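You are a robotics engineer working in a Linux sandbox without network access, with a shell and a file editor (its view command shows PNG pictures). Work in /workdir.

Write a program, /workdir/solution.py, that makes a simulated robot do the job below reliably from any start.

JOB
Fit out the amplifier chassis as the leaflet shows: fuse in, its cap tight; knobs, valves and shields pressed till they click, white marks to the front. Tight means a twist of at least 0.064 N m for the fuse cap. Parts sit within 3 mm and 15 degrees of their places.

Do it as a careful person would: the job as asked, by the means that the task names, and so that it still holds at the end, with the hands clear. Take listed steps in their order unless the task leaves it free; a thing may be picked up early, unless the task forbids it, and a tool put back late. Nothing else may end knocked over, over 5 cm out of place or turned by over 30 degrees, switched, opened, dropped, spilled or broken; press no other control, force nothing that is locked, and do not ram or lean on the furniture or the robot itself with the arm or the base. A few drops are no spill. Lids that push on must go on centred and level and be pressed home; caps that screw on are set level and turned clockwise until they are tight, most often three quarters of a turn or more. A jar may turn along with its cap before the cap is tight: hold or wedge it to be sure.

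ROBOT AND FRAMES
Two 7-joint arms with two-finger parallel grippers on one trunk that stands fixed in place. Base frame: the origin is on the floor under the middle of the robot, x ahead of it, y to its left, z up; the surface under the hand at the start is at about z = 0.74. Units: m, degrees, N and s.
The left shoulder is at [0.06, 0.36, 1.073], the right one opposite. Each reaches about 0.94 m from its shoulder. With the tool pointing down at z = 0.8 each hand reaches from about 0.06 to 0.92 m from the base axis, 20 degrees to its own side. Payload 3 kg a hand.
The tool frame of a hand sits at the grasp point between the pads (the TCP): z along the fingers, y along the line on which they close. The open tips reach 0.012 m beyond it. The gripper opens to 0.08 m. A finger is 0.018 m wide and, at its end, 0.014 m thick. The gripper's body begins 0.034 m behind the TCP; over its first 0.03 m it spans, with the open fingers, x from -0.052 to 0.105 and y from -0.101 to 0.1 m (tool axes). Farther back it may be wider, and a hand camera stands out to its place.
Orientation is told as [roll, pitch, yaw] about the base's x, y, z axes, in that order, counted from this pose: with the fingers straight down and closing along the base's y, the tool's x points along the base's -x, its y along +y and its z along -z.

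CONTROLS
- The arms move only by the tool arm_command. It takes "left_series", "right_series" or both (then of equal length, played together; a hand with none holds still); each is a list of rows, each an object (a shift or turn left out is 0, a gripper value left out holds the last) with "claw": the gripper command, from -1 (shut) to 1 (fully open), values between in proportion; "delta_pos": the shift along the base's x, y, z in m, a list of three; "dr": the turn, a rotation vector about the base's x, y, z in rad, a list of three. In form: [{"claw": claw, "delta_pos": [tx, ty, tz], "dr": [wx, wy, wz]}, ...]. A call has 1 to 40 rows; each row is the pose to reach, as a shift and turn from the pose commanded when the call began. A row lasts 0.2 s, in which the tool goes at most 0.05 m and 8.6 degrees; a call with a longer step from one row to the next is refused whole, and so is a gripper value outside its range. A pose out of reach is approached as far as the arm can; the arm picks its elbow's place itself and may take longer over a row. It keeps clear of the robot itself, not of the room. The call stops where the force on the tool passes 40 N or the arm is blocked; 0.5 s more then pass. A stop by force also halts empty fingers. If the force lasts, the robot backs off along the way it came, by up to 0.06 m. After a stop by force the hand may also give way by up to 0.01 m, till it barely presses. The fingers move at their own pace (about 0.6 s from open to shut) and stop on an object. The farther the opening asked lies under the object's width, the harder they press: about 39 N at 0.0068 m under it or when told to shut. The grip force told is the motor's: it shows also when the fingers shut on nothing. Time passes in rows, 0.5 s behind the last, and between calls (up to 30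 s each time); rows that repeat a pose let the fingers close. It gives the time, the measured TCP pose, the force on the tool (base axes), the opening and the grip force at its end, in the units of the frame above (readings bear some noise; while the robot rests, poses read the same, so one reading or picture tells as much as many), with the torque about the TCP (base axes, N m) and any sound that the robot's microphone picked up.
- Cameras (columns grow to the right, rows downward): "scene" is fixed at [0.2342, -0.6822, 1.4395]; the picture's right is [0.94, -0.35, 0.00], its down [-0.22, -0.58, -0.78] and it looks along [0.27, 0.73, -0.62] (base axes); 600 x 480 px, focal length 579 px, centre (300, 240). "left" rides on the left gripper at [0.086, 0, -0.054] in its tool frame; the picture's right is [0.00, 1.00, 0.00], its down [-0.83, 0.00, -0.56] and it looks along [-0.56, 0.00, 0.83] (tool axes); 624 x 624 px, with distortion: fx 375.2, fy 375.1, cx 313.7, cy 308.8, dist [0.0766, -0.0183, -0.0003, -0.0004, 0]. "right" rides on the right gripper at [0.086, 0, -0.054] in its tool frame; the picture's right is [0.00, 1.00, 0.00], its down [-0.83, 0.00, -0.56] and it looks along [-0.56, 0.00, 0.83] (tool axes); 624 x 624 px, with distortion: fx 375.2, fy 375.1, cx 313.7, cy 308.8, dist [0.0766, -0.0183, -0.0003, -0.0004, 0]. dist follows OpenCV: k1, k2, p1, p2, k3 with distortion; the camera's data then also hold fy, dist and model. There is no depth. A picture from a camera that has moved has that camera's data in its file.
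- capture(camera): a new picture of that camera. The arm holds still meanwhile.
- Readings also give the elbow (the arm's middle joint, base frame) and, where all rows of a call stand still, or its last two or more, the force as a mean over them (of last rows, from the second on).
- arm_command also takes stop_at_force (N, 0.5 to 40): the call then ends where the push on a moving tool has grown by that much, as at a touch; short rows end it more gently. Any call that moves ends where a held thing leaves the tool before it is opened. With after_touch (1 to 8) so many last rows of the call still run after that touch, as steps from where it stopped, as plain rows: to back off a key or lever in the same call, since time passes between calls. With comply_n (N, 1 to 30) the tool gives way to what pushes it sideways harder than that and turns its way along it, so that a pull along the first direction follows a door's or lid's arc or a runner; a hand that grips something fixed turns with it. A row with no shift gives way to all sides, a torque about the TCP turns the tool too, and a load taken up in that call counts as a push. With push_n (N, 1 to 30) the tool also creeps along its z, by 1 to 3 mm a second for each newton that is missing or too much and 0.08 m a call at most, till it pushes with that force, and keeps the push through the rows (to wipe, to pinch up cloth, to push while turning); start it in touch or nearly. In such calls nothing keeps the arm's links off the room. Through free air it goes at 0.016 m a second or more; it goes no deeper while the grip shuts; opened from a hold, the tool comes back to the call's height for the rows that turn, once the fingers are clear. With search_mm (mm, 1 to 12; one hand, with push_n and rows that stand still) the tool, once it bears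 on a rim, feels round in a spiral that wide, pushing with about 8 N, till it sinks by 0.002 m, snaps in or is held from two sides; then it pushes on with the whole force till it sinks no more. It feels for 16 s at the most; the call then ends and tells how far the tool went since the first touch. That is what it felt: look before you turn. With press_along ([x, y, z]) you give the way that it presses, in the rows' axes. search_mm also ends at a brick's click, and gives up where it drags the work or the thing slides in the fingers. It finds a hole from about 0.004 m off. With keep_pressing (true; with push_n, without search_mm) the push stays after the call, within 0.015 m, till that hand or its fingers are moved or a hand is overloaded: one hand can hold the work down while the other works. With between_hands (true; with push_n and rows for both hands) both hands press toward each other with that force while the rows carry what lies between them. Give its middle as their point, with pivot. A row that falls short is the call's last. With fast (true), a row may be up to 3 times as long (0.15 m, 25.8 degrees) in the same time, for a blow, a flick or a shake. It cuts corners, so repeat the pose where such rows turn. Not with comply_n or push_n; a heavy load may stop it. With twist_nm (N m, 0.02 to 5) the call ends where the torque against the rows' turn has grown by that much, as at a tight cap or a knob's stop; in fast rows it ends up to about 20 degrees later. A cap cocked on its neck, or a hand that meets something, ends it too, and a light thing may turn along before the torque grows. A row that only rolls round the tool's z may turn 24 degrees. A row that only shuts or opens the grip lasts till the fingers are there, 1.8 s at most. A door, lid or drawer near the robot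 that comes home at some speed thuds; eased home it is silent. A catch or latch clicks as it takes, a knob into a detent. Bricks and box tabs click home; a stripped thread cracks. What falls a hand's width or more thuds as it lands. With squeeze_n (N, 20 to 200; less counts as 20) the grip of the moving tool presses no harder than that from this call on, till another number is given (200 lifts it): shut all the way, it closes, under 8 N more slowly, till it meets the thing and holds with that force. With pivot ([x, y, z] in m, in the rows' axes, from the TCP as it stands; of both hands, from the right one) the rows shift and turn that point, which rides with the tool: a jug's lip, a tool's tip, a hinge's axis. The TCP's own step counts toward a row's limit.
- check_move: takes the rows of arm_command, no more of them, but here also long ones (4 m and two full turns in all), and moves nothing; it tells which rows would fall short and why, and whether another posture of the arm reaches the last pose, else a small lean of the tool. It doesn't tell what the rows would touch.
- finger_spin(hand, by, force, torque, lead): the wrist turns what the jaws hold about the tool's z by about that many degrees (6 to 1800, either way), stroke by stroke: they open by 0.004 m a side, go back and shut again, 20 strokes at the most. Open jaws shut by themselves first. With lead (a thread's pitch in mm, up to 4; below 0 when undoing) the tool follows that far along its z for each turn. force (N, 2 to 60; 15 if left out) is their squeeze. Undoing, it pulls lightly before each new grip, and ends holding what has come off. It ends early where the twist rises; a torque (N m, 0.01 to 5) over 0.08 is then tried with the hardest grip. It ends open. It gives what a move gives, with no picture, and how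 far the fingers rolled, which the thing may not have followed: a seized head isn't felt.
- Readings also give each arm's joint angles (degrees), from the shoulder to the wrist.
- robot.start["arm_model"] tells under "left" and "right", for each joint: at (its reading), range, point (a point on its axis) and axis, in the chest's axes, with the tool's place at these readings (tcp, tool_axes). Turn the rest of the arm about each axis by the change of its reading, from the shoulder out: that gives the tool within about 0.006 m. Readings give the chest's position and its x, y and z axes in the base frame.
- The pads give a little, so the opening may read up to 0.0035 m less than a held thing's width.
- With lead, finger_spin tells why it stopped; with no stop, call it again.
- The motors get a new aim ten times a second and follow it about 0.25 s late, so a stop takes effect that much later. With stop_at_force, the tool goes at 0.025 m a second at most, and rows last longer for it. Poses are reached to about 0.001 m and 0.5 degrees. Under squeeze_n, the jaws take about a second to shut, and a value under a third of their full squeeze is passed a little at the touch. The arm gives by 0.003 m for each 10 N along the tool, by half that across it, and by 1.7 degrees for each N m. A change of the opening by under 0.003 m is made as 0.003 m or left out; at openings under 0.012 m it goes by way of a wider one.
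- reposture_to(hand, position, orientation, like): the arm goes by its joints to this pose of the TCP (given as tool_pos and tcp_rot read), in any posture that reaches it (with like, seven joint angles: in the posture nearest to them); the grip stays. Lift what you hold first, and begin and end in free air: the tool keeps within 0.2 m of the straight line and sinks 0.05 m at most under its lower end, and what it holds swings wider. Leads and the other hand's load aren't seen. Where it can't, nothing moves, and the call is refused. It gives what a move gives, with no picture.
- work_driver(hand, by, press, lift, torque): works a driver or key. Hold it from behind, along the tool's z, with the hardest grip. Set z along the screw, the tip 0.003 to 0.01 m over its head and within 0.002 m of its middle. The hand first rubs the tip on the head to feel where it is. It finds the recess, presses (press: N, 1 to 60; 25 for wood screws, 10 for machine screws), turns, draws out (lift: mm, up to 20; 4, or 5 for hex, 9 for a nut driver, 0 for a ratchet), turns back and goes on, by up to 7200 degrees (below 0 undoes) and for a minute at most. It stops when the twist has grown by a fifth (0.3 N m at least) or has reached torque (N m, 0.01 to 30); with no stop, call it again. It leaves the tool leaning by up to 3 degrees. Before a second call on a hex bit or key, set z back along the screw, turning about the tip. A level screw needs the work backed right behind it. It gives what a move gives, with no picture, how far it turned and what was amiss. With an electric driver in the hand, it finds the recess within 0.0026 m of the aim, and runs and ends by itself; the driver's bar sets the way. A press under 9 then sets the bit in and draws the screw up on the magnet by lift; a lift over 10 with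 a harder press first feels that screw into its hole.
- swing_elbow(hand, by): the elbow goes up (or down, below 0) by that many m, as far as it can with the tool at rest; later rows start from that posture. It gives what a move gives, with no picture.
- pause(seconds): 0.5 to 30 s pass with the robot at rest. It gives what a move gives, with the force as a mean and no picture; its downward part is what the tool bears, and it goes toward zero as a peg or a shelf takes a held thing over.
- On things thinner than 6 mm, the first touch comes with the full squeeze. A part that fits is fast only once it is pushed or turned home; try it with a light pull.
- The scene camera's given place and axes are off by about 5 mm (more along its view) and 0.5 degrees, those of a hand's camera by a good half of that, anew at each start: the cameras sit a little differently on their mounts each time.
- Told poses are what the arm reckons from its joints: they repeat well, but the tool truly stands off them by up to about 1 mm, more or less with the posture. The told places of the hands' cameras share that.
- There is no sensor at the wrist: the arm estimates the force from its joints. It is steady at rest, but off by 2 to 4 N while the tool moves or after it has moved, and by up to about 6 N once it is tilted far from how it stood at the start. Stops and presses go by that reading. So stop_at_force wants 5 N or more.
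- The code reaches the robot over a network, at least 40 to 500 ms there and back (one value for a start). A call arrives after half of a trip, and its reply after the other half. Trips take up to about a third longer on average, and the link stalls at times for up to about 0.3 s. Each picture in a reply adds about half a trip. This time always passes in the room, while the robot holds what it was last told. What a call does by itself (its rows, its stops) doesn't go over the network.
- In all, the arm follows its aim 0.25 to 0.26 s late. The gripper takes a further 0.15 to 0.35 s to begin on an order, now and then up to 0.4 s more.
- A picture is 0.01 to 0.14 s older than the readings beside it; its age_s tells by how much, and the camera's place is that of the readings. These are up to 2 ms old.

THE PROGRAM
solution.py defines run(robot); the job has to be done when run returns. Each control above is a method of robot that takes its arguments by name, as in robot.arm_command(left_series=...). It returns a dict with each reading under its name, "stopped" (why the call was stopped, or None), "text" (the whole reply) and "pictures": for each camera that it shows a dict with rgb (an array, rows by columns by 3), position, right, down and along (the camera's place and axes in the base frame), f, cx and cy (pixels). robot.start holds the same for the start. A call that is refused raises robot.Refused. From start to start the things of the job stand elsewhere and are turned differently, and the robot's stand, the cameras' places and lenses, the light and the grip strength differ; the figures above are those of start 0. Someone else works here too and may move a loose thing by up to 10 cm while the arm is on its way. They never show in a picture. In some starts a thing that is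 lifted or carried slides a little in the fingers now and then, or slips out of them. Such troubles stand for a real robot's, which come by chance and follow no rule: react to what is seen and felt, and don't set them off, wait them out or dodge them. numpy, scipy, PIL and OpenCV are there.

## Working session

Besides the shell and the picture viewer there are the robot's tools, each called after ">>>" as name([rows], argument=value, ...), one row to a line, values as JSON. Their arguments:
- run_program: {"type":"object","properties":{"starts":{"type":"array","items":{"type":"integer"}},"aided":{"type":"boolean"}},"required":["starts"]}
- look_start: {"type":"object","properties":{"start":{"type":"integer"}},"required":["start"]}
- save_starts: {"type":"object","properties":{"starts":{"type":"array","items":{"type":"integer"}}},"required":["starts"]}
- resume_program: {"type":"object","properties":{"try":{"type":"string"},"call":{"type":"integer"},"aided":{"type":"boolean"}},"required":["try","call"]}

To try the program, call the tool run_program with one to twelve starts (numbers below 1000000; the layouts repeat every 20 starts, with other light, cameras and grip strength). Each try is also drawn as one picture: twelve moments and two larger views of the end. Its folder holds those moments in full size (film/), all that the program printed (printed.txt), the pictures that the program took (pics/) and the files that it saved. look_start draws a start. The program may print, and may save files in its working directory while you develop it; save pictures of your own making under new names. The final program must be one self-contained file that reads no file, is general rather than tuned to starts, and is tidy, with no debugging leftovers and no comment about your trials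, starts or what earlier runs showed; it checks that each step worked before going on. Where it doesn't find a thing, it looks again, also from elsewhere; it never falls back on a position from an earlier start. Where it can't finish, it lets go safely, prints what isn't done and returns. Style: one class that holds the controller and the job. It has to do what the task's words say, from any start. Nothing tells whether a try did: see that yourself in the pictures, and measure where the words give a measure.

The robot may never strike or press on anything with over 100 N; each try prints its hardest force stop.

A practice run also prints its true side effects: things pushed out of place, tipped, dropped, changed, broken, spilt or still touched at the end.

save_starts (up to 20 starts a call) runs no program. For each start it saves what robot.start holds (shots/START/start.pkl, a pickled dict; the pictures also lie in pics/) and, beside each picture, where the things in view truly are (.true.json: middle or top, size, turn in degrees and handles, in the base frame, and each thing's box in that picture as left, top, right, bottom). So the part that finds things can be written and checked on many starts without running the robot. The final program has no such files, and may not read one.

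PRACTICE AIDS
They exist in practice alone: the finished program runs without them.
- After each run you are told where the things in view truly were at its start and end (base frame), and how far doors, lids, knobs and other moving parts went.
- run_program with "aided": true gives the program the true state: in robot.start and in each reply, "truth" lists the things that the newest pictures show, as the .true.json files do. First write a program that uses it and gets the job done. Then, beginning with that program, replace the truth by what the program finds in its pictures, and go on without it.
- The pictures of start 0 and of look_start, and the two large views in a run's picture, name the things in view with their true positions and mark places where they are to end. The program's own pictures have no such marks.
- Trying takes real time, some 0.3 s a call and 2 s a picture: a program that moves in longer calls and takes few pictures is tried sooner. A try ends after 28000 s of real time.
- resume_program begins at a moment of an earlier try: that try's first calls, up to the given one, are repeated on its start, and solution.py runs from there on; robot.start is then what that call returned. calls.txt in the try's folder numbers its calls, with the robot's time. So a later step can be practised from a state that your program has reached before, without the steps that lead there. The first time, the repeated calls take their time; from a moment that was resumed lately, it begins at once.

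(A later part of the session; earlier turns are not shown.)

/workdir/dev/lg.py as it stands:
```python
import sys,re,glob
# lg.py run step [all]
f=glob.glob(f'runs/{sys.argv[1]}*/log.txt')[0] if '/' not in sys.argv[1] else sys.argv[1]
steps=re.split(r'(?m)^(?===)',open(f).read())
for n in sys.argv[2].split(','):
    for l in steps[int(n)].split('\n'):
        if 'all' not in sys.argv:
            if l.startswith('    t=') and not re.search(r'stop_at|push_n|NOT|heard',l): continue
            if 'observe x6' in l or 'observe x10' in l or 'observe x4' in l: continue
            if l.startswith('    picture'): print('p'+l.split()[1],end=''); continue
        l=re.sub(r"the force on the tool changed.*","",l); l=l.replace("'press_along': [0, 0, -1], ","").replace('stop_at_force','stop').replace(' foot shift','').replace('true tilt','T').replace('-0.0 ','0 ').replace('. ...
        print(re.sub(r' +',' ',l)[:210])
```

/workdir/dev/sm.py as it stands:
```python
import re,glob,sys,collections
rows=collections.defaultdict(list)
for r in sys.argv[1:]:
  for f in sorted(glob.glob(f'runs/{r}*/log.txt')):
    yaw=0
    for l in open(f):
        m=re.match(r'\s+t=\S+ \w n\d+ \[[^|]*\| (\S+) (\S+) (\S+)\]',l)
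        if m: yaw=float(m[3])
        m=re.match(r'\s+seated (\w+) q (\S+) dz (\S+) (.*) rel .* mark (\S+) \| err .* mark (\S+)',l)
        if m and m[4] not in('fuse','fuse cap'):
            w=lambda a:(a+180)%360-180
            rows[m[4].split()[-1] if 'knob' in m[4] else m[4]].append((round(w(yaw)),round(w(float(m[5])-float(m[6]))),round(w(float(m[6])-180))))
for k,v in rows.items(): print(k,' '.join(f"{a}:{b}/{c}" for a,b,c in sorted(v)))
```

>>> run_program(starts=[206,208,210,213,214,217], aided=true)

```text
start 206: the program ran to its end; ended at 762 s after 433 calls; force stops 0; side effects: none; picture: runs/030_start206/film.png
truly, at the start (base frame, m): long fuse middle [0.465, -0.285, 0.765], turned -90.0 degrees; black pointer knob middle [0.45, 0.11, 0.757], turned -90.0 degrees; black pointer knob middle [0.465, -0.053, 0.757], turned 55.0 degrees; black pointer knob middle [0.45, 0.053, 0.757], turned -120.0 degrees; red pointer knob middle [0.45, -0.004, 0.757], turned -80.0 degrees; small valve middle [0.46, 0.245, 0.779], turned -90.0 degrees; valve shield middle [0.46, 0.32, 0.779], turned -90.0 degrees; small valve middle [0.52, 0.245, 0.779], turned -120.0 degrees; valve shield middle [0.52, 0.32, 0.779], turned -90.0 degrees; small valve middle [0.58, 0.245, 0.779], turned -75.0 degrees; valve shield middle [0.601, 0.325, 0.764], turned 27.0 degrees; power valve middle [0.605, -0.208, 0.8], turned -70.0 degrees; power valve middle [0.535, -0.208, 0.8], turned -90.0 degrees; rectifier valve middle [0.465, -0.208, 0.792], turned -125.0 degrees; fuse cap middle [0.579, -0.355, 0.75], turned 15.0 degrees; amplifier chassis middle [0.59, 0.02, 0.806], turned -90.0 degrees
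truly, at the end (base frame, m): black pointer knob middle [0.535, 0.075, 0.813], turned -90.0 degrees; black pointer knob middle [0.535, 0.02, 0.813], turned -91.0 degrees; black pointer knob middle [0.535, 0.13, 0.813], turned -90.0 degrees; small valve middle [0.584, 0.02, 0.83], turned -91.0 degrees; valve shield middle [0.584, 0.02, 0.832], turned -89.0 degrees; small valve middle [0.584, 0.075, 0.83], turned -93.0 degrees; valve shield middle [0.584, 0.075, 0.832], turned -120.0 degrees; small valve middle [0.584, 0.13, 0.83], turned -90.0 degrees; valve shield middle [0.584, 0.13, 0.832], turned -133.0 degrees; power valve middle [0.638, 0.023, 0.853], turned -85.0 degrees; power valve middle [0.638, 0.078, 0.853], turned -90.0 degrees
t=36 stock 15+0; t=303 slid fuse cap [ 1.8 -0.  -0.1] lean -6 spin -0; t=432 fuse cap (-0.006, -0.075) ok after 2 plans; t=666 shield (-0.006, 0.11) ok after 3 plans
bl bls bl re U fu U fus! fu! fu .25 .02 .02 .24 .25 sm sm sm shs shs U sh re po po | fitted 15 sim 762s real 1112s

start 208: the program ran to its end; ended at 732 s after 391 calls; force stops 0; side effects: none; picture: runs/030_start208/film.png
truly, at the start (base frame, m): long fuse middle [0.515, -0.235, 0.765], turned -90.0 degrees; black pointer knob middle [0.5, 0.16, 0.757], turned -90.0 degrees; black pointer knob middle [0.5, -0.01, 0.757], turned -55.0 degrees; black pointer knob middle [0.511, 0.122, 0.757], turned -39.0 degrees; red pointer knob middle [0.5, 0.046, 0.757], turned -80.0 degrees; small valve middle [0.51, 0.295, 0.779], turned -90.0 degrees; valve shield middle [0.522, 0.355, 0.764], turned -26.0 degrees; small valve middle [0.57, 0.295, 0.779], turned -120.0 degrees; valve shield middle [0.57, 0.37, 0.779], turned -90.0 degrees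; small valve middle [0.63, 0.295, 0.779], turned -75.0 degrees; valve shield middle [0.63, 0.37, 0.779], turned -90.0 degrees; power valve middle [0.655, -0.158, 0.8], turned -70.0 degrees; power valve middle [0.585, -0.158, 0.8], turned -90.0 degrees; rectifier valve middle [0.515, -0.158, 0.792], turned -125.0 degrees; fuse cap middle [0.462, -0.243, 0.761], turned 128.0 degrees; amplifier chassis middle [0.64, 0.07, 0.806], turned -90.0 degrees
truly, at the end (base frame, m): black pointer knob middle [0.585, 0.18, 0.813], turned -91.0 degrees; black pointer knob middle [0.585, 0.125, 0.813], turned -91.0 degrees; black pointer knob middle [0.585, 0.07, 0.813], turned -90.0 degrees; red pointer knob middle [0.585, 0.015, 0.813], turned -89.0 degrees; small valve middle [0.634, 0.07, 0.83], turned -91.0 degrees; valve shield middle [0.634, 0.18, 0.832], turned -164.0 degrees; small valve middle [0.634, 0.125, 0.83], turned -90.0 degrees; valve shield middle [0.634, 0.07, 0.832], turned -90.0 degrees; small valve middle [0.634, 0.18, 0.83], turned -92.0 degrees; valve shield middle [0.634, 0.125, 0.832], turned -120.0 degrees; power valve middle [0.688, 0.128, 0.853], turned -89.0 degrees; rectifier valve middle [0.688, 0.018, 0.845], turned -90.0 degrees; fuse cap middle [0.634, -0.005, 0.825], turned 128.0 degrees
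t=40 stock 15+0; t=609 shield (-0.006, 0.11) ok after 3 plans; t=666 slid power valve [-0.1  0.  -0. ] lean 0 spin 6
bl bl bl re fu fu .27 .40 .28 sm sm sm shs sh U sh re po U po | fitted 15 sim 732s real 935s

start 210: the program ran to its end; ended at 694 s after 379 calls; force stops 0; side effects: none; picture: runs/030_start210/film.png
truly, at the start (base frame, m): long fuse middle [0.465, -0.285, 0.765], turned -90.0 degrees; black pointer knob middle [0.45, 0.11, 0.757], turned -90.0 degrees; black pointer knob middle [0.45, -0.06, 0.757], turned -55.0 degrees; black pointer knob middle [0.45, 0.053, 0.757], turned -120.0 degrees; red pointer knob middle [0.45, -0.004, 0.757], turned -80.0 degrees; small valve middle [0.46, 0.245, 0.779], turned -90.0 degrees; valve shield middle [0.46, 0.32, 0.779], turned -90.0 degrees; small valve middle [0.52, 0.245, 0.779], turned -120.0 degrees; valve shield middle [0.52, 0.32, 0.779], turned -90.0 degrees; small valve middle [0.58, 0.245, 0.779], turned -75.0 degrees; valve shield middle [0.58, 0.32, 0.779], turned -90.0 degrees; power valve middle [0.605, -0.208, 0.8], turned -70.0 degrees; power valve middle [0.535, -0.208, 0.8], turned -90.0 degrees; rectifier valve middle [0.465, -0.208, 0.792], turned -125.0 degrees; fuse cap middle [0.575, -0.347, 0.75], turned -7.0 degrees; amplifier chassis middle [0.59, 0.02, 0.806], turned -90.0 degrees
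truly, at the end (base frame, m): black pointer knob middle [0.535, 0.02, 0.813], turned -90.0 degrees; black pointer knob middle [0.535, 0.13, 0.813], turned -90.0 degrees; black pointer knob middle [0.535, 0.075, 0.813], turned -90.0 degrees; red pointer knob middle [0.535, -0.035, 0.813], turned -90.0 degrees; valve shield middle [0.584, 0.02, 0.832], turned -91.0 degrees; small valve middle [0.584, 0.075, 0.83], turned -90.0 degrees; valve shield middle [0.584, 0.075, 0.832], turned -57.0 degrees; small valve middle [0.584, 0.13, 0.83], turned -92.0 degrees; valve shield middle [0.584, 0.13, 0.832], turned -60.0 degrees; power valve middle [0.638, 0.023, 0.853], turned -91.0 degrees; power valve middle [0.638, 0.078, 0.853], turned -89.0 degrees; rectifier valve middle [0.638, -0.032, 0.845], turned -91.0 degrees; fuse cap middle [0.584, -0.055, 0.825], turned 19.0 degrees; address label middle [0.563, 0.69, 0.815], turned -90.0 degrees; label feeder middle [0.606, 0.69, 0.777], turned -90.0 degrees
t=40 stock 15+0; t=396 fuse cap (-0.006, -0.075) ok after 2 plans
bl bl bl res fu U fu .17 .01 .14 .28 sm sm sm shs sh shs re po po | fitted 15 sim 694s real 953s

start 213: the program ran to its end; ended at 638 s after 381 calls; force stops 0; side effects: none; picture: runs/030_start213/film.png
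truly, at the start (base frame, m): long fuse middle [0.515, -0.185, 0.765], turned -90.0 degrees; black pointer knob middle [0.5, 0.21, 0.757], turned -90.0 degrees; black pointer knob middle [0.5, 0.04, 0.757], turned -55.0 degrees; black pointer knob middle [0.5, 0.153, 0.757], turned -120.0 degrees; red pointer knob middle [0.5, 0.096, 0.757], turned -80.0 degrees; small valve middle [0.51, 0.345, 0.779], turned -90.0 degrees; valve shield middle [0.51, 0.42, 0.779], turned -90.0 degrees; small valve middle [0.57, 0.345, 0.779], turned -120.0 degrees; valve shield middle [0.57, 0.42, 0.779], turned -90.0 degrees; small valve middle [0.63, 0.345, 0.779], turned -75.0 degrees; valve shield middle [0.63, 0.42, 0.779], turned -90.0 degrees; power valve middle [0.655, -0.108, 0.8], turned -70.0 degrees; power valve middle [0.585, -0.108, 0.8], turned -90.0 degrees; rectifier valve middle [0.515, -0.108, 0.792], turned -125.0 degrees; fuse cap middle [0.478, -0.002, 0.761], turned 157.0 degrees; amplifier chassis middle [0.64, 0.12, 0.806], turned -90.0 degrees
truly, at the end (base frame, m): black pointer knob middle [0.585, 0.23, 0.813], turned -89.0 degrees; black pointer knob middle [0.585, 0.12, 0.813], turned -90.0 degrees; black pointer knob middle [0.585, 0.175, 0.813], turned -90.0 degrees; red pointer knob middle [0.585, 0.065, 0.813], turned -89.0 degrees; small valve middle [0.634, 0.119, 0.83], turned -90.0 degrees; valve shield middle [0.634, 0.119, 0.832], turned -100.0 degrees; small valve middle [0.634, 0.174, 0.83], turned -91.0 degrees; valve shield middle [0.634, 0.174, 0.832], turned -120.0 degrees; small valve middle [0.634, 0.229, 0.83], turned -91.0 degrees; valve shield middle [0.634, 0.229, 0.832], turned -119.0 degrees; power valve middle [0.688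, 0.122, 0.853], turned -90.0 degrees; power valve middle [0.688, 0.177, 0.853], turned -89.0 degrees; rectifier valve middle [0.688, 0.067, 0.845], turned -87.0 degrees; fuse cap middle [0.634, 0.044, 0.825], turned 167.0 degrees
t=38 stock 15+0; t=556 slid rectifier [-0.1 -0.   0. ] lean 0 spin 6
bl bl bl res fu fu .32 .26 0.06 0.06 .08 .29 sm sm sm sh sh shs re po po | fitted 15 sim 638s real 850s

start 214: the program ran to its end; ended at 647 s after 394 calls; force stops 0; side effects: none; picture: runs/030_start214/film.png
truly, at the start (base frame, m): long fuse middle [0.465, -0.285, 0.765], turned -90.0 degrees; black pointer knob middle [0.45, 0.11, 0.757], turned -90.0 degrees; black pointer knob middle [0.45, -0.06, 0.757], turned -55.0 degrees; black pointer knob middle [0.464, 0.067, 0.757], turned -170.0 degrees; red pointer knob middle [0.46, -0.003, 0.757], turned 173.0 degrees; small valve middle [0.46, 0.245, 0.779], turned -90.0 degrees; valve shield middle [0.444, 0.304, 0.764], turned -125.0 degrees; small valve middle [0.52, 0.245, 0.779], turned -120.0 degrees; valve shield middle [0.52, 0.32, 0.779], turned -90.0 degrees; small valve middle [0.58, 0.245, 0.779], turned -75.0 degrees; valve shield middle [0.58, 0.32, 0.779], turned -90.0 degrees; power valve middle [0.605, -0.208, 0.8], turned -70.0 degrees; power valve middle [0.535, -0.208, 0.8], turned -90.0 degrees; rectifier valve middle [0.465, -0.208, 0.792], turned -125.0 degrees; fuse cap middle [0.429, -0.133, 0.761], turned -53.0 degrees; amplifier chassis middle [0.59, 0.02, 0.806], turned -90.0 degrees
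truly, at the end (base frame, m): black pointer knob middle [0.535, 0.13, 0.813], turned -91.0 degrees; black pointer knob middle [0.535, 0.075, 0.813], turned -90.0 degrees; black pointer knob middle [0.535, 0.02, 0.813], turned -91.0 degrees; red pointer knob middle [0.535, -0.035, 0.813], turned -91.0 degrees; small valve middle [0.584, 0.02, 0.83], turned -90.0 degrees; valve shield middle [0.584, 0.13, 0.832], turned 3.0 degrees; small valve middle [0.584, 0.075, 0.83], turned -91.0 degrees; valve shield middle [0.584, 0.02, 0.832], turned -91.0 degrees; small valve middle [0.584, 0.13, 0.83], turned -91.0 degrees; valve shield middle [0.584, 0.075, 0.832], turned -61.0 degrees; power valve middle [0.638, 0.023, 0.853], turned -87.0 degrees; power valve middle [0.638, 0.078, 0.853], turned -90.0 degrees; rectifier valve middle [0.638, -0.032, 0.845], turned -90.0 degrees; fuse cap middle [0.584, -0.055, 0.825], turned -43.0 degrees; label feeder middle [0.606, 0.69, 0.777], turned -90.0 degrees
t=34 stock 15+0; t=556 shield (-0.006, 0.11) ok after 3 plans
bl bl bl res fu fu .21 .25 .18 sm sm sm sh shs U U sh re po po | fitted 15 sim 647s real 911s

start 217: the program ran to its end; ended at 688 s after 419 calls; force stops 0; side effects: none; picture: runs/030_start217/film.png
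truly, at the start (base frame, m): long fuse middle [0.515, -0.235, 0.765], turned -90.0 degrees; black pointer knob middle [0.481, 0.163, 0.757], turned -92.0 degrees; black pointer knob middle [0.5, -0.01, 0.757], turned -55.0 degrees; black pointer knob middle [0.493, 0.114, 0.757], turned -164.0 degrees; red pointer knob middle [0.5, 0.046, 0.757], turned -80.0 degrees; small valve middle [0.51, 0.295, 0.779], turned -90.0 degrees; valve shield middle [0.51, 0.37, 0.779], turned -90.0 degrees; small valve middle [0.57, 0.295, 0.779], turned -120.0 degrees; valve shield middle [0.567, 0.388, 0.764], turned 113.0 degrees; small valve middle [0.63, 0.295, 0.779], turned -75.0 degrees; valve shield middle [0.63, 0.37, 0.779], turned -90.0 degrees; power valve middle [0.655, -0.158, 0.8], turned -70.0 degrees; power valve middle [0.585, -0.158, 0.8], turned -90.0 degrees; rectifier valve middle [0.515, -0.158, 0.792], turned -125.0 degrees; fuse cap middle [0.649, -0.271, 0.761], turned -166.0 degrees; amplifier chassis middle [0.64, 0.07, 0.806], turned -90.0 degrees
truly, at the end (base frame, m): black pointer knob middle [0.585, 0.07, 0.813], turned -88.0 degrees; black pointer knob middle [0.585, 0.125, 0.813], turned -91.0 degrees; black pointer knob middle [0.585, 0.18, 0.813], turned -91.0 degrees; red pointer knob middle [0.585, 0.015, 0.813], turned -90.0 degrees; small valve middle [0.634, 0.07, 0.83], turned -90.0 degrees; valve shield middle [0.634, 0.07, 0.832], turned -90.0 degrees; small valve middle [0.634, 0.125, 0.83], turned -90.0 degrees; valve shield middle [0.634, 0.18, 0.832], turned 54.0 degrees; small valve middle [0.634, 0.18, 0.83], turned -90.0 degrees; valve shield middle [0.634, 0.125, 0.832], turned -120.0 degrees; power valve middle [0.688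, 0.073, 0.853], turned -89.0 degrees; power valve middle [0.688, 0.128, 0.853], turned -91.0 degrees; rectifier valve middle [0.688, 0.018, 0.845], turned -91.0 degrees; fuse cap middle [0.634, -0.005, 0.825], turned 164.0 degrees; address label middle [0.613, 0.74, 0.815], turned -90.0 degrees
t=36 stock 15+0; t=102 black knob (-0.055, 0.11) ok after 2 plans; t=144 stock 13+2; t=584 shield (-0.006, 0.11) ok after 3 plans; t=621 rectifier (0.048, -0.052) ok after 2 plans
bl bl bl re fu fu .28 .26 .12 sm sm sm sh shs sh re po po | fitted 15 sim 688s real 968s
```

```bash
cd /workdir && python dev/lg.py 030_start206 6 | grep -v "twist" | head -60 | cut -c1-230
```

```text
== fuse cap (-0.006, -0.075)
 plan 5.8s fuse cap rel [ -10.4 -376.2 750.4] tilt 84 mark -76 right cost 7.9 standing final False [581.9 -365.6 758.4 | 0 40 -76.3] -> [423.5 19.6 770.7 | 0 -44 0.0]
p39 observe x1 q 1.23 fuse cap rel [ -10.7 -374.1 750.5] tilt 88.3 mark -74 | err [0.4 0.4 0.5] T 88 mark -75
p40 observe x1 q 1.23 fuse cap rel [ -11. -374.8 750.7] tilt 86.7 mark -74 | err [ 0.1 -0.3 0.7] T 88 mark -75
 observe x2 q 1.22 fuse cap rel [ -10.9 -374.5 750.5] tilt 88 mark -74 | err [0.2 0. 0.5] T 88 mark -75
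 t=236 r n5 [581.8 -363.8 758.1 | 0 40 -73.5] err [0 -0.2 -0.1 | 0.2 -0.2 -0.1] F [-1.3, 0.9, 0.0] Tz 0.13 w 0.0342 {'stop': 10} 
p41 took lens 0.18 lean -45.2 fuse cap rel [ -10.7 -374.7 749.5] tilt 85.1 mark -74 | err [ 0.5 -0.2 -0.5] T 88 mark -75
p42 track q 1.21 [-1.02 -0. -0.01] lean -45.2->-42.4 spin 0 fuse cap rel [-159.1 -0.3 781. ] tilt 1.4 mark -3 | err [ 1.2 -0.7 1. ] T 4 mark -23
 t=247.3 r n8 [422.6 19.9 768.1 | 0 -42.4 0.0] err [-0.4 0 3.7 | 0 0.1 0.0] F [0.1, 1.6, -1.7] Tz -0.02 w 0.0193 {'stop': 5} ["stopped in row 8 (right hand): 
 unwound True right [115.6, 50.8, -50.2, 141.4, 35.2, -8.9, 45.9] [-22.5, -33.5, 0.1, 146.7, 0.1, 66.9, -22.5] [400 -499.8 1100 | 0 0.1 0.0]
 plan 12.8s fuse cap rel [-159.8 0. 760.8] tilt 0 mark -3 | err [ 2.4 -0.4 -0.2] T 0 mark -23 left cost 1 standing final True [430.4 19.6 770 | 0 0 0.0] -> [584.2 -55.5 837 | 0 0 0.0]
p43 observe x1 q 1.29 fuse cap rel [-161.7 1.8 760.8] tilt 0 mark -4 | err [ 0.5 1.4 -0.2] T 0 mark -23
p44 observe x1 q 1.23 fuse cap rel [-161.8 1.8 760.8] tilt 0 mark -4 | err [ 0.5 1.4 -0.2] T 0 mark -23
 observe x2 q 1.28 fuse cap rel [-161.7 1.8 760.8] tilt 0 mark -4 | err [ 0.5 1.4 -0.2] T 0 mark -23
 t=272.2 l n5 [428.2 20.7 771.1 | 0 0 0.0] err [-0.3 0.4 -0.2 | -0.1 0 0.0] F [-0.2, -0.4, -0.5] Tz 0.01 w 0.034 {'stop': 10} 
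p45 took lens -0.02 lean 0 fuse cap rel [-162.2 2.2 761.2] tilt 0.4 mark -4 | err [0.1 0.8 0.2] T 1 mark -22
p46 track q 1.35 [ 0.07 -0. -0. ] lean -0.0->0 spin 0 fuse cap rel [ -6.4 -74.6 858.4] tilt 0.4 mark -4 | err [-0.2 0.9 0.4] T 1 mark -22
 ticks 4 shift [0.42 1.18] yaw 0.03 
p47 track q 1.38 [0.05 0. 0. ] lean -0.0->0 spin 0 fuse cap rel [ -6.3 -74.3 858.7] tilt 0.4 mark -4 | err [-0.6 1.4 0.7] T 1 mark -22
 ticks 4 shift [-0.27 0.48] yaw 0.04 
 t=281.9 l n17 [585 -54.4 837.5 | 0 0 0.0] err [0.1 0.6 5.7 | -0.1 0 0.0] F [-1.0, 1.1, 1.2] Tz -0.02 w 0.0193 {'stop': 6} ["stopped in row 16 (left hand): 
 t=283.6 l n5 [585.1 -53.8 843.2 | -0.1 0 0.0] err [0.4 -0.4 -0.2 | -0.1 -0.1 0.0] F [-2.5, 2.3, 8.1] Tz -0.03 w 0.0193 {'push_n': 8} 
 t=300.4 l n3 [585.5 -54.2 843 | -0.2 -0.1 0.0] err [4.5 1.5 -1.1 | 0.1 0.2 0.0] F [-5.8, 4.0, 8.6] Tz -0.08 w 0.0193 {'push_n': 10, 'search_mm': 5} ['the left tool went since the first touch: [0.0044, 0.0014, 
 entered False foot 820.4
 t=301.9 l n4 [585 -54.4 868.6 | 0 0 0.0] err [1.1 -0.2 -3.4 | -0.2 -0.1 0.1] F [-2.8, 1.0, 0.0] Tz -0.03 w 0.0193 NOT
 entered False foot 843.7
p48 track q 1.45 [ 1.78 -0. -0.1 ] lean -0.0->-5.5 spin 0 fuse cap rel [ -5.9 -74.9 858.2] tilt 5.6 mark -4 | err [0.5 1.3 0.2] T 5 mark -21
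 ticks 4 shift [0.21 0.19] yaw 0.01 
p49 track q 1.36 [-0.13 0. 0.01] lean -5.5->-5.5 spin 0 fuse cap rel [ -6. -75.5 857.8] tilt 0.5 mark -4 | err [ 0.6 0.9 -0.2] T 0 mark -21
 ticks 4 shift [ 0.03 -0.21] yaw 0.04 
 t=309.3 l n17 [584.4 -54.5 837.7 | 0 -5.5 0.0] err [-0.2 -0.4 -0.1 | 0.2 0.2 0.1] F [-1.3, 1.6, 0.6] Tz 0.14 w 0.0193 {'stop': 6} ["stopped in row 17 (left hand): 
 entered True foot 815.9
p50 ticks 5 shift [0.16 0.06] yaw 0.08 
 seated True q 1.27 dz 0.7 fuse cap rel [ -6. -75. 828.5] tilt 0 mark -4 | err [0.9 1.2 0.5] T 0 mark -21
p51 ticks 4 shift [ 0.31 -0.09] yaw 0.01 
 seated True q 1.24 dz 1.1 fuse cap rel [ -6. -75. 825.9] tilt 0 mark -4 | err [1.1 1.1 0.9] T 0 mark -21
```

```bash
cd /workdir && for k in "fuse cap" "fuse rel" "knob" "small" "rectifier" "power"; do echo "$k: $(cat runs/02[89]*/log.txt runs/030*/log.txt | grep "seated.*$k" | awk '{printf "%s ", $6}' | cut -c1-330)"; echo "   q min: $(cat runs/02[89]*/log.txt runs/030*/log.txt | grep "seated.*$k" | awk '{print $4}' | sort -n | head -5 | tr '\n' ' ') dz max $(cat runs/02[89]*/log.txt runs/030*/log.txt | grep "seated.*$k" | awk '{print $6}' | sort -n | tail -4 | tr '\n' ' ')"; done; python dev/sm.py 029 030 | grep -v knob;  cat runs/02[89]*/log.txt runs/030*/log.txt | grep "observe x1 " | awk '{print $4, $5,$6}' | sort -n | head -14 | tr '\n' ';'
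```

```text
fuse cap: 0.2 0.8 0.5 0.5 0.4 0.9 0.4 0.8 0.3 0.4 0.4 0.7 1.1 1.0 0.9 0.8 1.0 0.4 0.9 0.7 1.1 0.5 0.6 0.9 0.8 0.6 0.1 0.7 0.8 0.6 1.1 
   q min: 0.91 0.92 1.04 1.05 1.09  dz max 1.0 1.1 1.1 1.1 
fuse rel: -3.9 -3.9 -3.8 -4.2 -3.8 -3.7 -4.0 -4.4 -4.0 -3.8 -4.1 -3.7 -4.8 -4.7 -4.0 -4.0 -4.0 
   q min: 0.82 0.82 0.90 0.94 0.94  dz max -3.8 -3.8 -3.7 -3.7 
knob: 0.4 0.4 0.3 0.4 0.4 0.7 0.2 1.0 0.0 0.9 0.6 1.2 0.6 0.1 0.7 0.5 1.1 0.3 0.8 1.0 0.7 0.9 0.2 0.5 0.2 -0.0 0.5 1.0 0.4 0.4 -0.1 0.8 0.1 0.9 0.7 0.4 0.8 0.4 1.1 1.1 0.8 0.3 -0.6 0.8 0.9 0.3 1.0 0.5 1.0 1.1 1.2 0.4 0.3 0.3 0.8 0.9 0.7 0.7 1.0 0.9 0.4 0.2 0.4 0.3 0.3 0.4 0.9 
   q min: 0.86 0.89 0.89 0.89 0.90  dz max 1.1 1.1 1.2 1.2 
small: -0.1 0.0 -0.4 -0.5 -0.2 -0.3 0.1 -0.1 -0.6 0.3 -0.1 0.3 0.2 0.4 0.1 0.5 -0.2 0.6 -0.1 -0.3 -0.1 -0.2 -0.2 0.3 -0.8 0.0 0.4 -0.1 -0.1 0.0 -0.1 -0.1 0.2 -0.3 -0.1 -0.1 -0.1 -0.3 0.0 0.0 0.0 -0.4 -0.1 0.1 0.2 -0.0 0.1 0.3 -0.0 -0.1 -0.1 
   q min: 0.85 0.88 0.89 0.92 0.92  dz max 0.4 0.4 0.5 0.6 
rectifier: 0.1 0.5 0.9 0.7 0.6 0.2 0.4 0.8 1.2 0.3 0.6 0.4 0.4 0.7 0.8 0.2 0.4 
   q min: 0.41 0.46 0.52 0.54 0.55  dz max 0.8 0.8 0.9 1.2 
power: 0.3 0.9 -0.0 -0.1 0.9 0.6 0.2 -0.1 0.3 0.0 0.3 0.2 0.4 0.7 1.0 0.4 0.0 0.7 0.9 0.2 0.1 0.2 -0.0 0.9 0.8 0.2 -0.1 -0.5 0.5 0.5 0.8 0.2 0.3 0.4 
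   q min: 0.80 0.87 0.87 0.90 0.91  dz max 0.9 0.9 0.9 1.0 
small valve -17:0/0 -17:1/-2 -16:0/-1 -16:1/-2 -16:1/-2 -15:0/0 -15:1/-1 -14:0/0 -14:1/-1 -14:1/0 -14:2/0 -1:-1/0 -1:0/-1 -1:0/-1 -1:1/-1 0:-1/0 0:-1/0 0:-1/0 0:0/-1 0:0/0 0:0/0 1:-1/1 29:1/-2 29:2/-3 30:-3/-1 30:-1/-1 30:0/-1 30:0/0 30:1/0 31:-2/0 31:0/0 34:1/3 39:2/-1
rectifier 0:-1/3 0:0/-1 0:0/0 0:0/0 0:0/1 0:0/1 0:0/3 0:1/-2 0:1/0 0:1/2 44:0/-1
power valve -6:0/-1 -2:0/-1 -1:0/-1 0:-1/0 0:0/0 0:0/1 1:-1/1 1:0/1 1:0/1 1:0/2 8:0/1 39:-1/0 39:0/-1 39:0/0 39:1/1 40:0/0 41:-1/1 42:0/2 43:0/3 43:0/3 44:-1/4 44:0/5
-0.81 black knob;-0.75 black knob;-0.74 black knob;-0.68 black knob;0.36 fuse rel;0.43 fuse rel;0.43 fuse rel;0.46 fuse rel;0.48 shield rel;0.49 shield rel;0.49 shield rel;0.51 shield rel;0.52 shield rel;0.52 shield rel;
```

```bash
cd /workdir && for k in "fuse rel" "shield" "rectifier" "power" "small" "fuse cap" knob; do for n in "x1 " "x10" "x6"; do echo -n "$k $n: $(cat runs/02[89]*/log.txt runs/030*/log.txt | grep "observe $n.*$k" | awk '{print $4}' | sort -n | head -5 | tr '\n' ' ') | "; done; echo; done; python dev/lg.py 030_start217 13 | head -12 | cut -c1-200;  python dev/lg.py 030_start206 14 | head -20 | cut -c1-200
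```

```text
fuse rel x1 : 0.36 0.43 0.43 0.46 0.53  | fuse rel x10: 0.50 0.52 0.53 0.56 0.59  | fuse rel x6: 0.64 0.81 0.83 0.92  | 
shield x1 : 0.48 0.49 0.49 0.51 0.52  | shield x10: 0.59 0.59 0.62 0.65 0.65  | shield x6: 0.58 0.65 0.70 0.72 0.73  | 
rectifier x1 : 0.59 0.62 0.63 0.63 0.63  | rectifier x10: 0.51 0.53 0.53 0.54 0.55  | rectifier x6: 0.52 0.56 0.59 0.64  | 
power x1 : 0.67 0.75 0.76 0.77 0.78  | power x10: 0.55 0.58 0.59 0.59 0.60  | power x6: 0.66 0.71 0.73 0.74 0.75  | 
small x1 : 0.72 0.85 0.86 0.88 0.89  | small x10: 0.62 0.62 0.64 0.66 0.66  | small x6: 0.72 0.75 0.76 0.77 0.78  | 
fuse cap x1 : 0.79 0.88 0.92 0.95 0.96  | fuse cap x10: 0.81 0.89 0.93 1.00 1.05  | fuse cap x6: 1.09 1.14 1.18 1.39  | 
knob x1 : -0.81 -0.75 -0.74 -0.68 0.67  | knob x10: 0.73 0.75 0.77 0.79 0.79  | knob x6: 0.74 0.87 0.92 0.94 1.00  | 
== rectifier (0.048, -0.052)
 plan 1.2s rectifier rel [-125.8 -227.9 792. ] tilt 0 mark 150 | err [-0. -0.9 -0. ] T 0 mark 145 left cost 2.6 standing final True [515 -158.9 821.5 | 0 0 30.0] -> [688.9 16.9 875 | 0 0 59.8]
p85 observe x1 q 0.80 rectifier rel [-125.3 -228.6 792. ] tilt 0 mark 139 | err [ 0.5 -1.7 -0. ] T 0 mark 145
p86 observe x1 q 0.63 rectifier rel [-125.1 -228. 792. ] tilt 0 mark 141 | err [ 0.7 -1.1 0. ] T 0 mark 145
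 observe x2 q 0.71 rectifier rel [-125.3 -228.5 792. ] tilt 0 mark 139 | err [ 0.5 -1.5 0. ] T 0 mark 145
 plan 4.1s rectifier rel [-125.3 -228.5 792. ] tilt 0 mark 139 | err [ 0.5 -1.5 0. ] T 0 mark 145 right cost 2.5 standing final True [515.5 -159.5 821.5 | 0 -10 10.0] -> [688.9 16.9 875 | 0 -10 50.9]
p87 observe x1 q 0.65 rectifier rel [-126.5 -227.9 792. ] tilt 0 mark 139 | err [-0.7 -1. 0. ] T 0 mark 145
p88 observe x1 q 0.63 rectifier rel [-126.2 -227.1 792. ] tilt 0 mark 145 | err [-0.4 -0.1 0. ] T 0 mark 145
 observe x2 q 0.65 rectifier rel [-126.4 -227.1 792. ] tilt 0 mark 144 | err [-0.6 -0.2 0. ] T 0 mark 145
 t=601.7 r n5 [514.6 -158.1 821.3 | 0 -10 10.0] err [0 -0.1 -0.1 | 0.2 0.1 -0.4] F [-1.9, 0.1, -0.8] Tz 0.18 w 0.0396 {'stop': 10} 
p89 took lens -0.20 lean -9.9 rectifier rel [-125.5 -227.1 791.9] tilt 0.4 mark 148 | err [ 0.3 -0.2 -1.1] T 0 mark 145
p90 track q 0.58 [ 0.1 0. -0.02] lean -9.9->-9.9 spin 2.5 rectifier rel [ 47.9 -52.5 869. ] tilt 0.4 mark 177 | err [-0.2 0.4 -1. ] T 0 mark 177
== power valve (0.048, 0.058)
 plan 1.3s power valve rel [ -55.3 -227.6 800. ] tilt 0 mark -180 | err [ 0.3 -0.3 -0. ] T 0 mark -180 right cost 0.4 standing final True [535.3 -208.3 837.5 | 0 0 0.0] -> [638.7 77.3 891 | 0 0 -0.3]
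p91 observe x1 q 0.92 power valve rel [ -55.7 -227.4 800. ] tilt 0 mark -177 | err [-0.1 -0.1 -0. ] T 0 mark -180
p92 observe x1 q 0.97 power valve rel [ -54.9 -227.8 800. ] tilt 0 mark -179 | err [ 0.7 -0.5 -0. ] T 0 mark -180
 observe x2 q 0.95 power valve rel [ -55.2 -227.5 800. ] tilt 0 mark -178 | err [ 0.4 -0.2 -0. ] T 0 mark -180
 t=708 r n5 [534.7 -207.8 837.6 | 0 0 0.0] err [-0.4 -0.4 0.1 | -0.3 0.1 -0.2] F [0.2, 1.5, -0.4] Tz 0.27 w 0.0426 {'stop': 10} 
p93 took lens -0.01 lean 0.1 power valve rel [ -54.6 -227.9 800.1] tilt 0.5 mark -180 | err [ 1.1 -0.6 -0.9] T 0 mark -180
p94 track q 0.98 [-0.09 0. -0. ] lean 0.1->0.1 spin 0.9 power valve rel [ 47.5 57.2 876.7] tilt 0.4 mark 179 | err [ 1.2 -0.5 -0.3] T 0 mark -180
 ticks 5 shift [ 0.02 -0.08] yaw -0.02 
 t=717.3 r n13 [636.6 77.8 891.5 | 0 0.1 0.5] err [-0.3 0 -0.6 | -0.2 -0.1 -0.2] F [1.4, 3.1, 0.2] Tz 0.19 w 0.029 {'stop': 6} 
 entered True foot 803.4
p95 ticks 5 shift [ 0.01 -0.11] yaw 0.01 
 seated True q 1.12 dz 0 power valve rel [ 48. 58. 853.5] tilt 0 mark -179 | err [ 0.7 -0.9 -0.5] T 0 mark -179
 t=728.1 r n22 [636.9 77.8 893.2 | 0 -5 0.0] err [0.2 0.4 21.8 | 0.1 0 -0.2] F [0.1, 0.2, 2.2] Tz 0.02 w 0 {'stop': 28} ['heard: snap', "stopped in row 21 (right hand): 
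```

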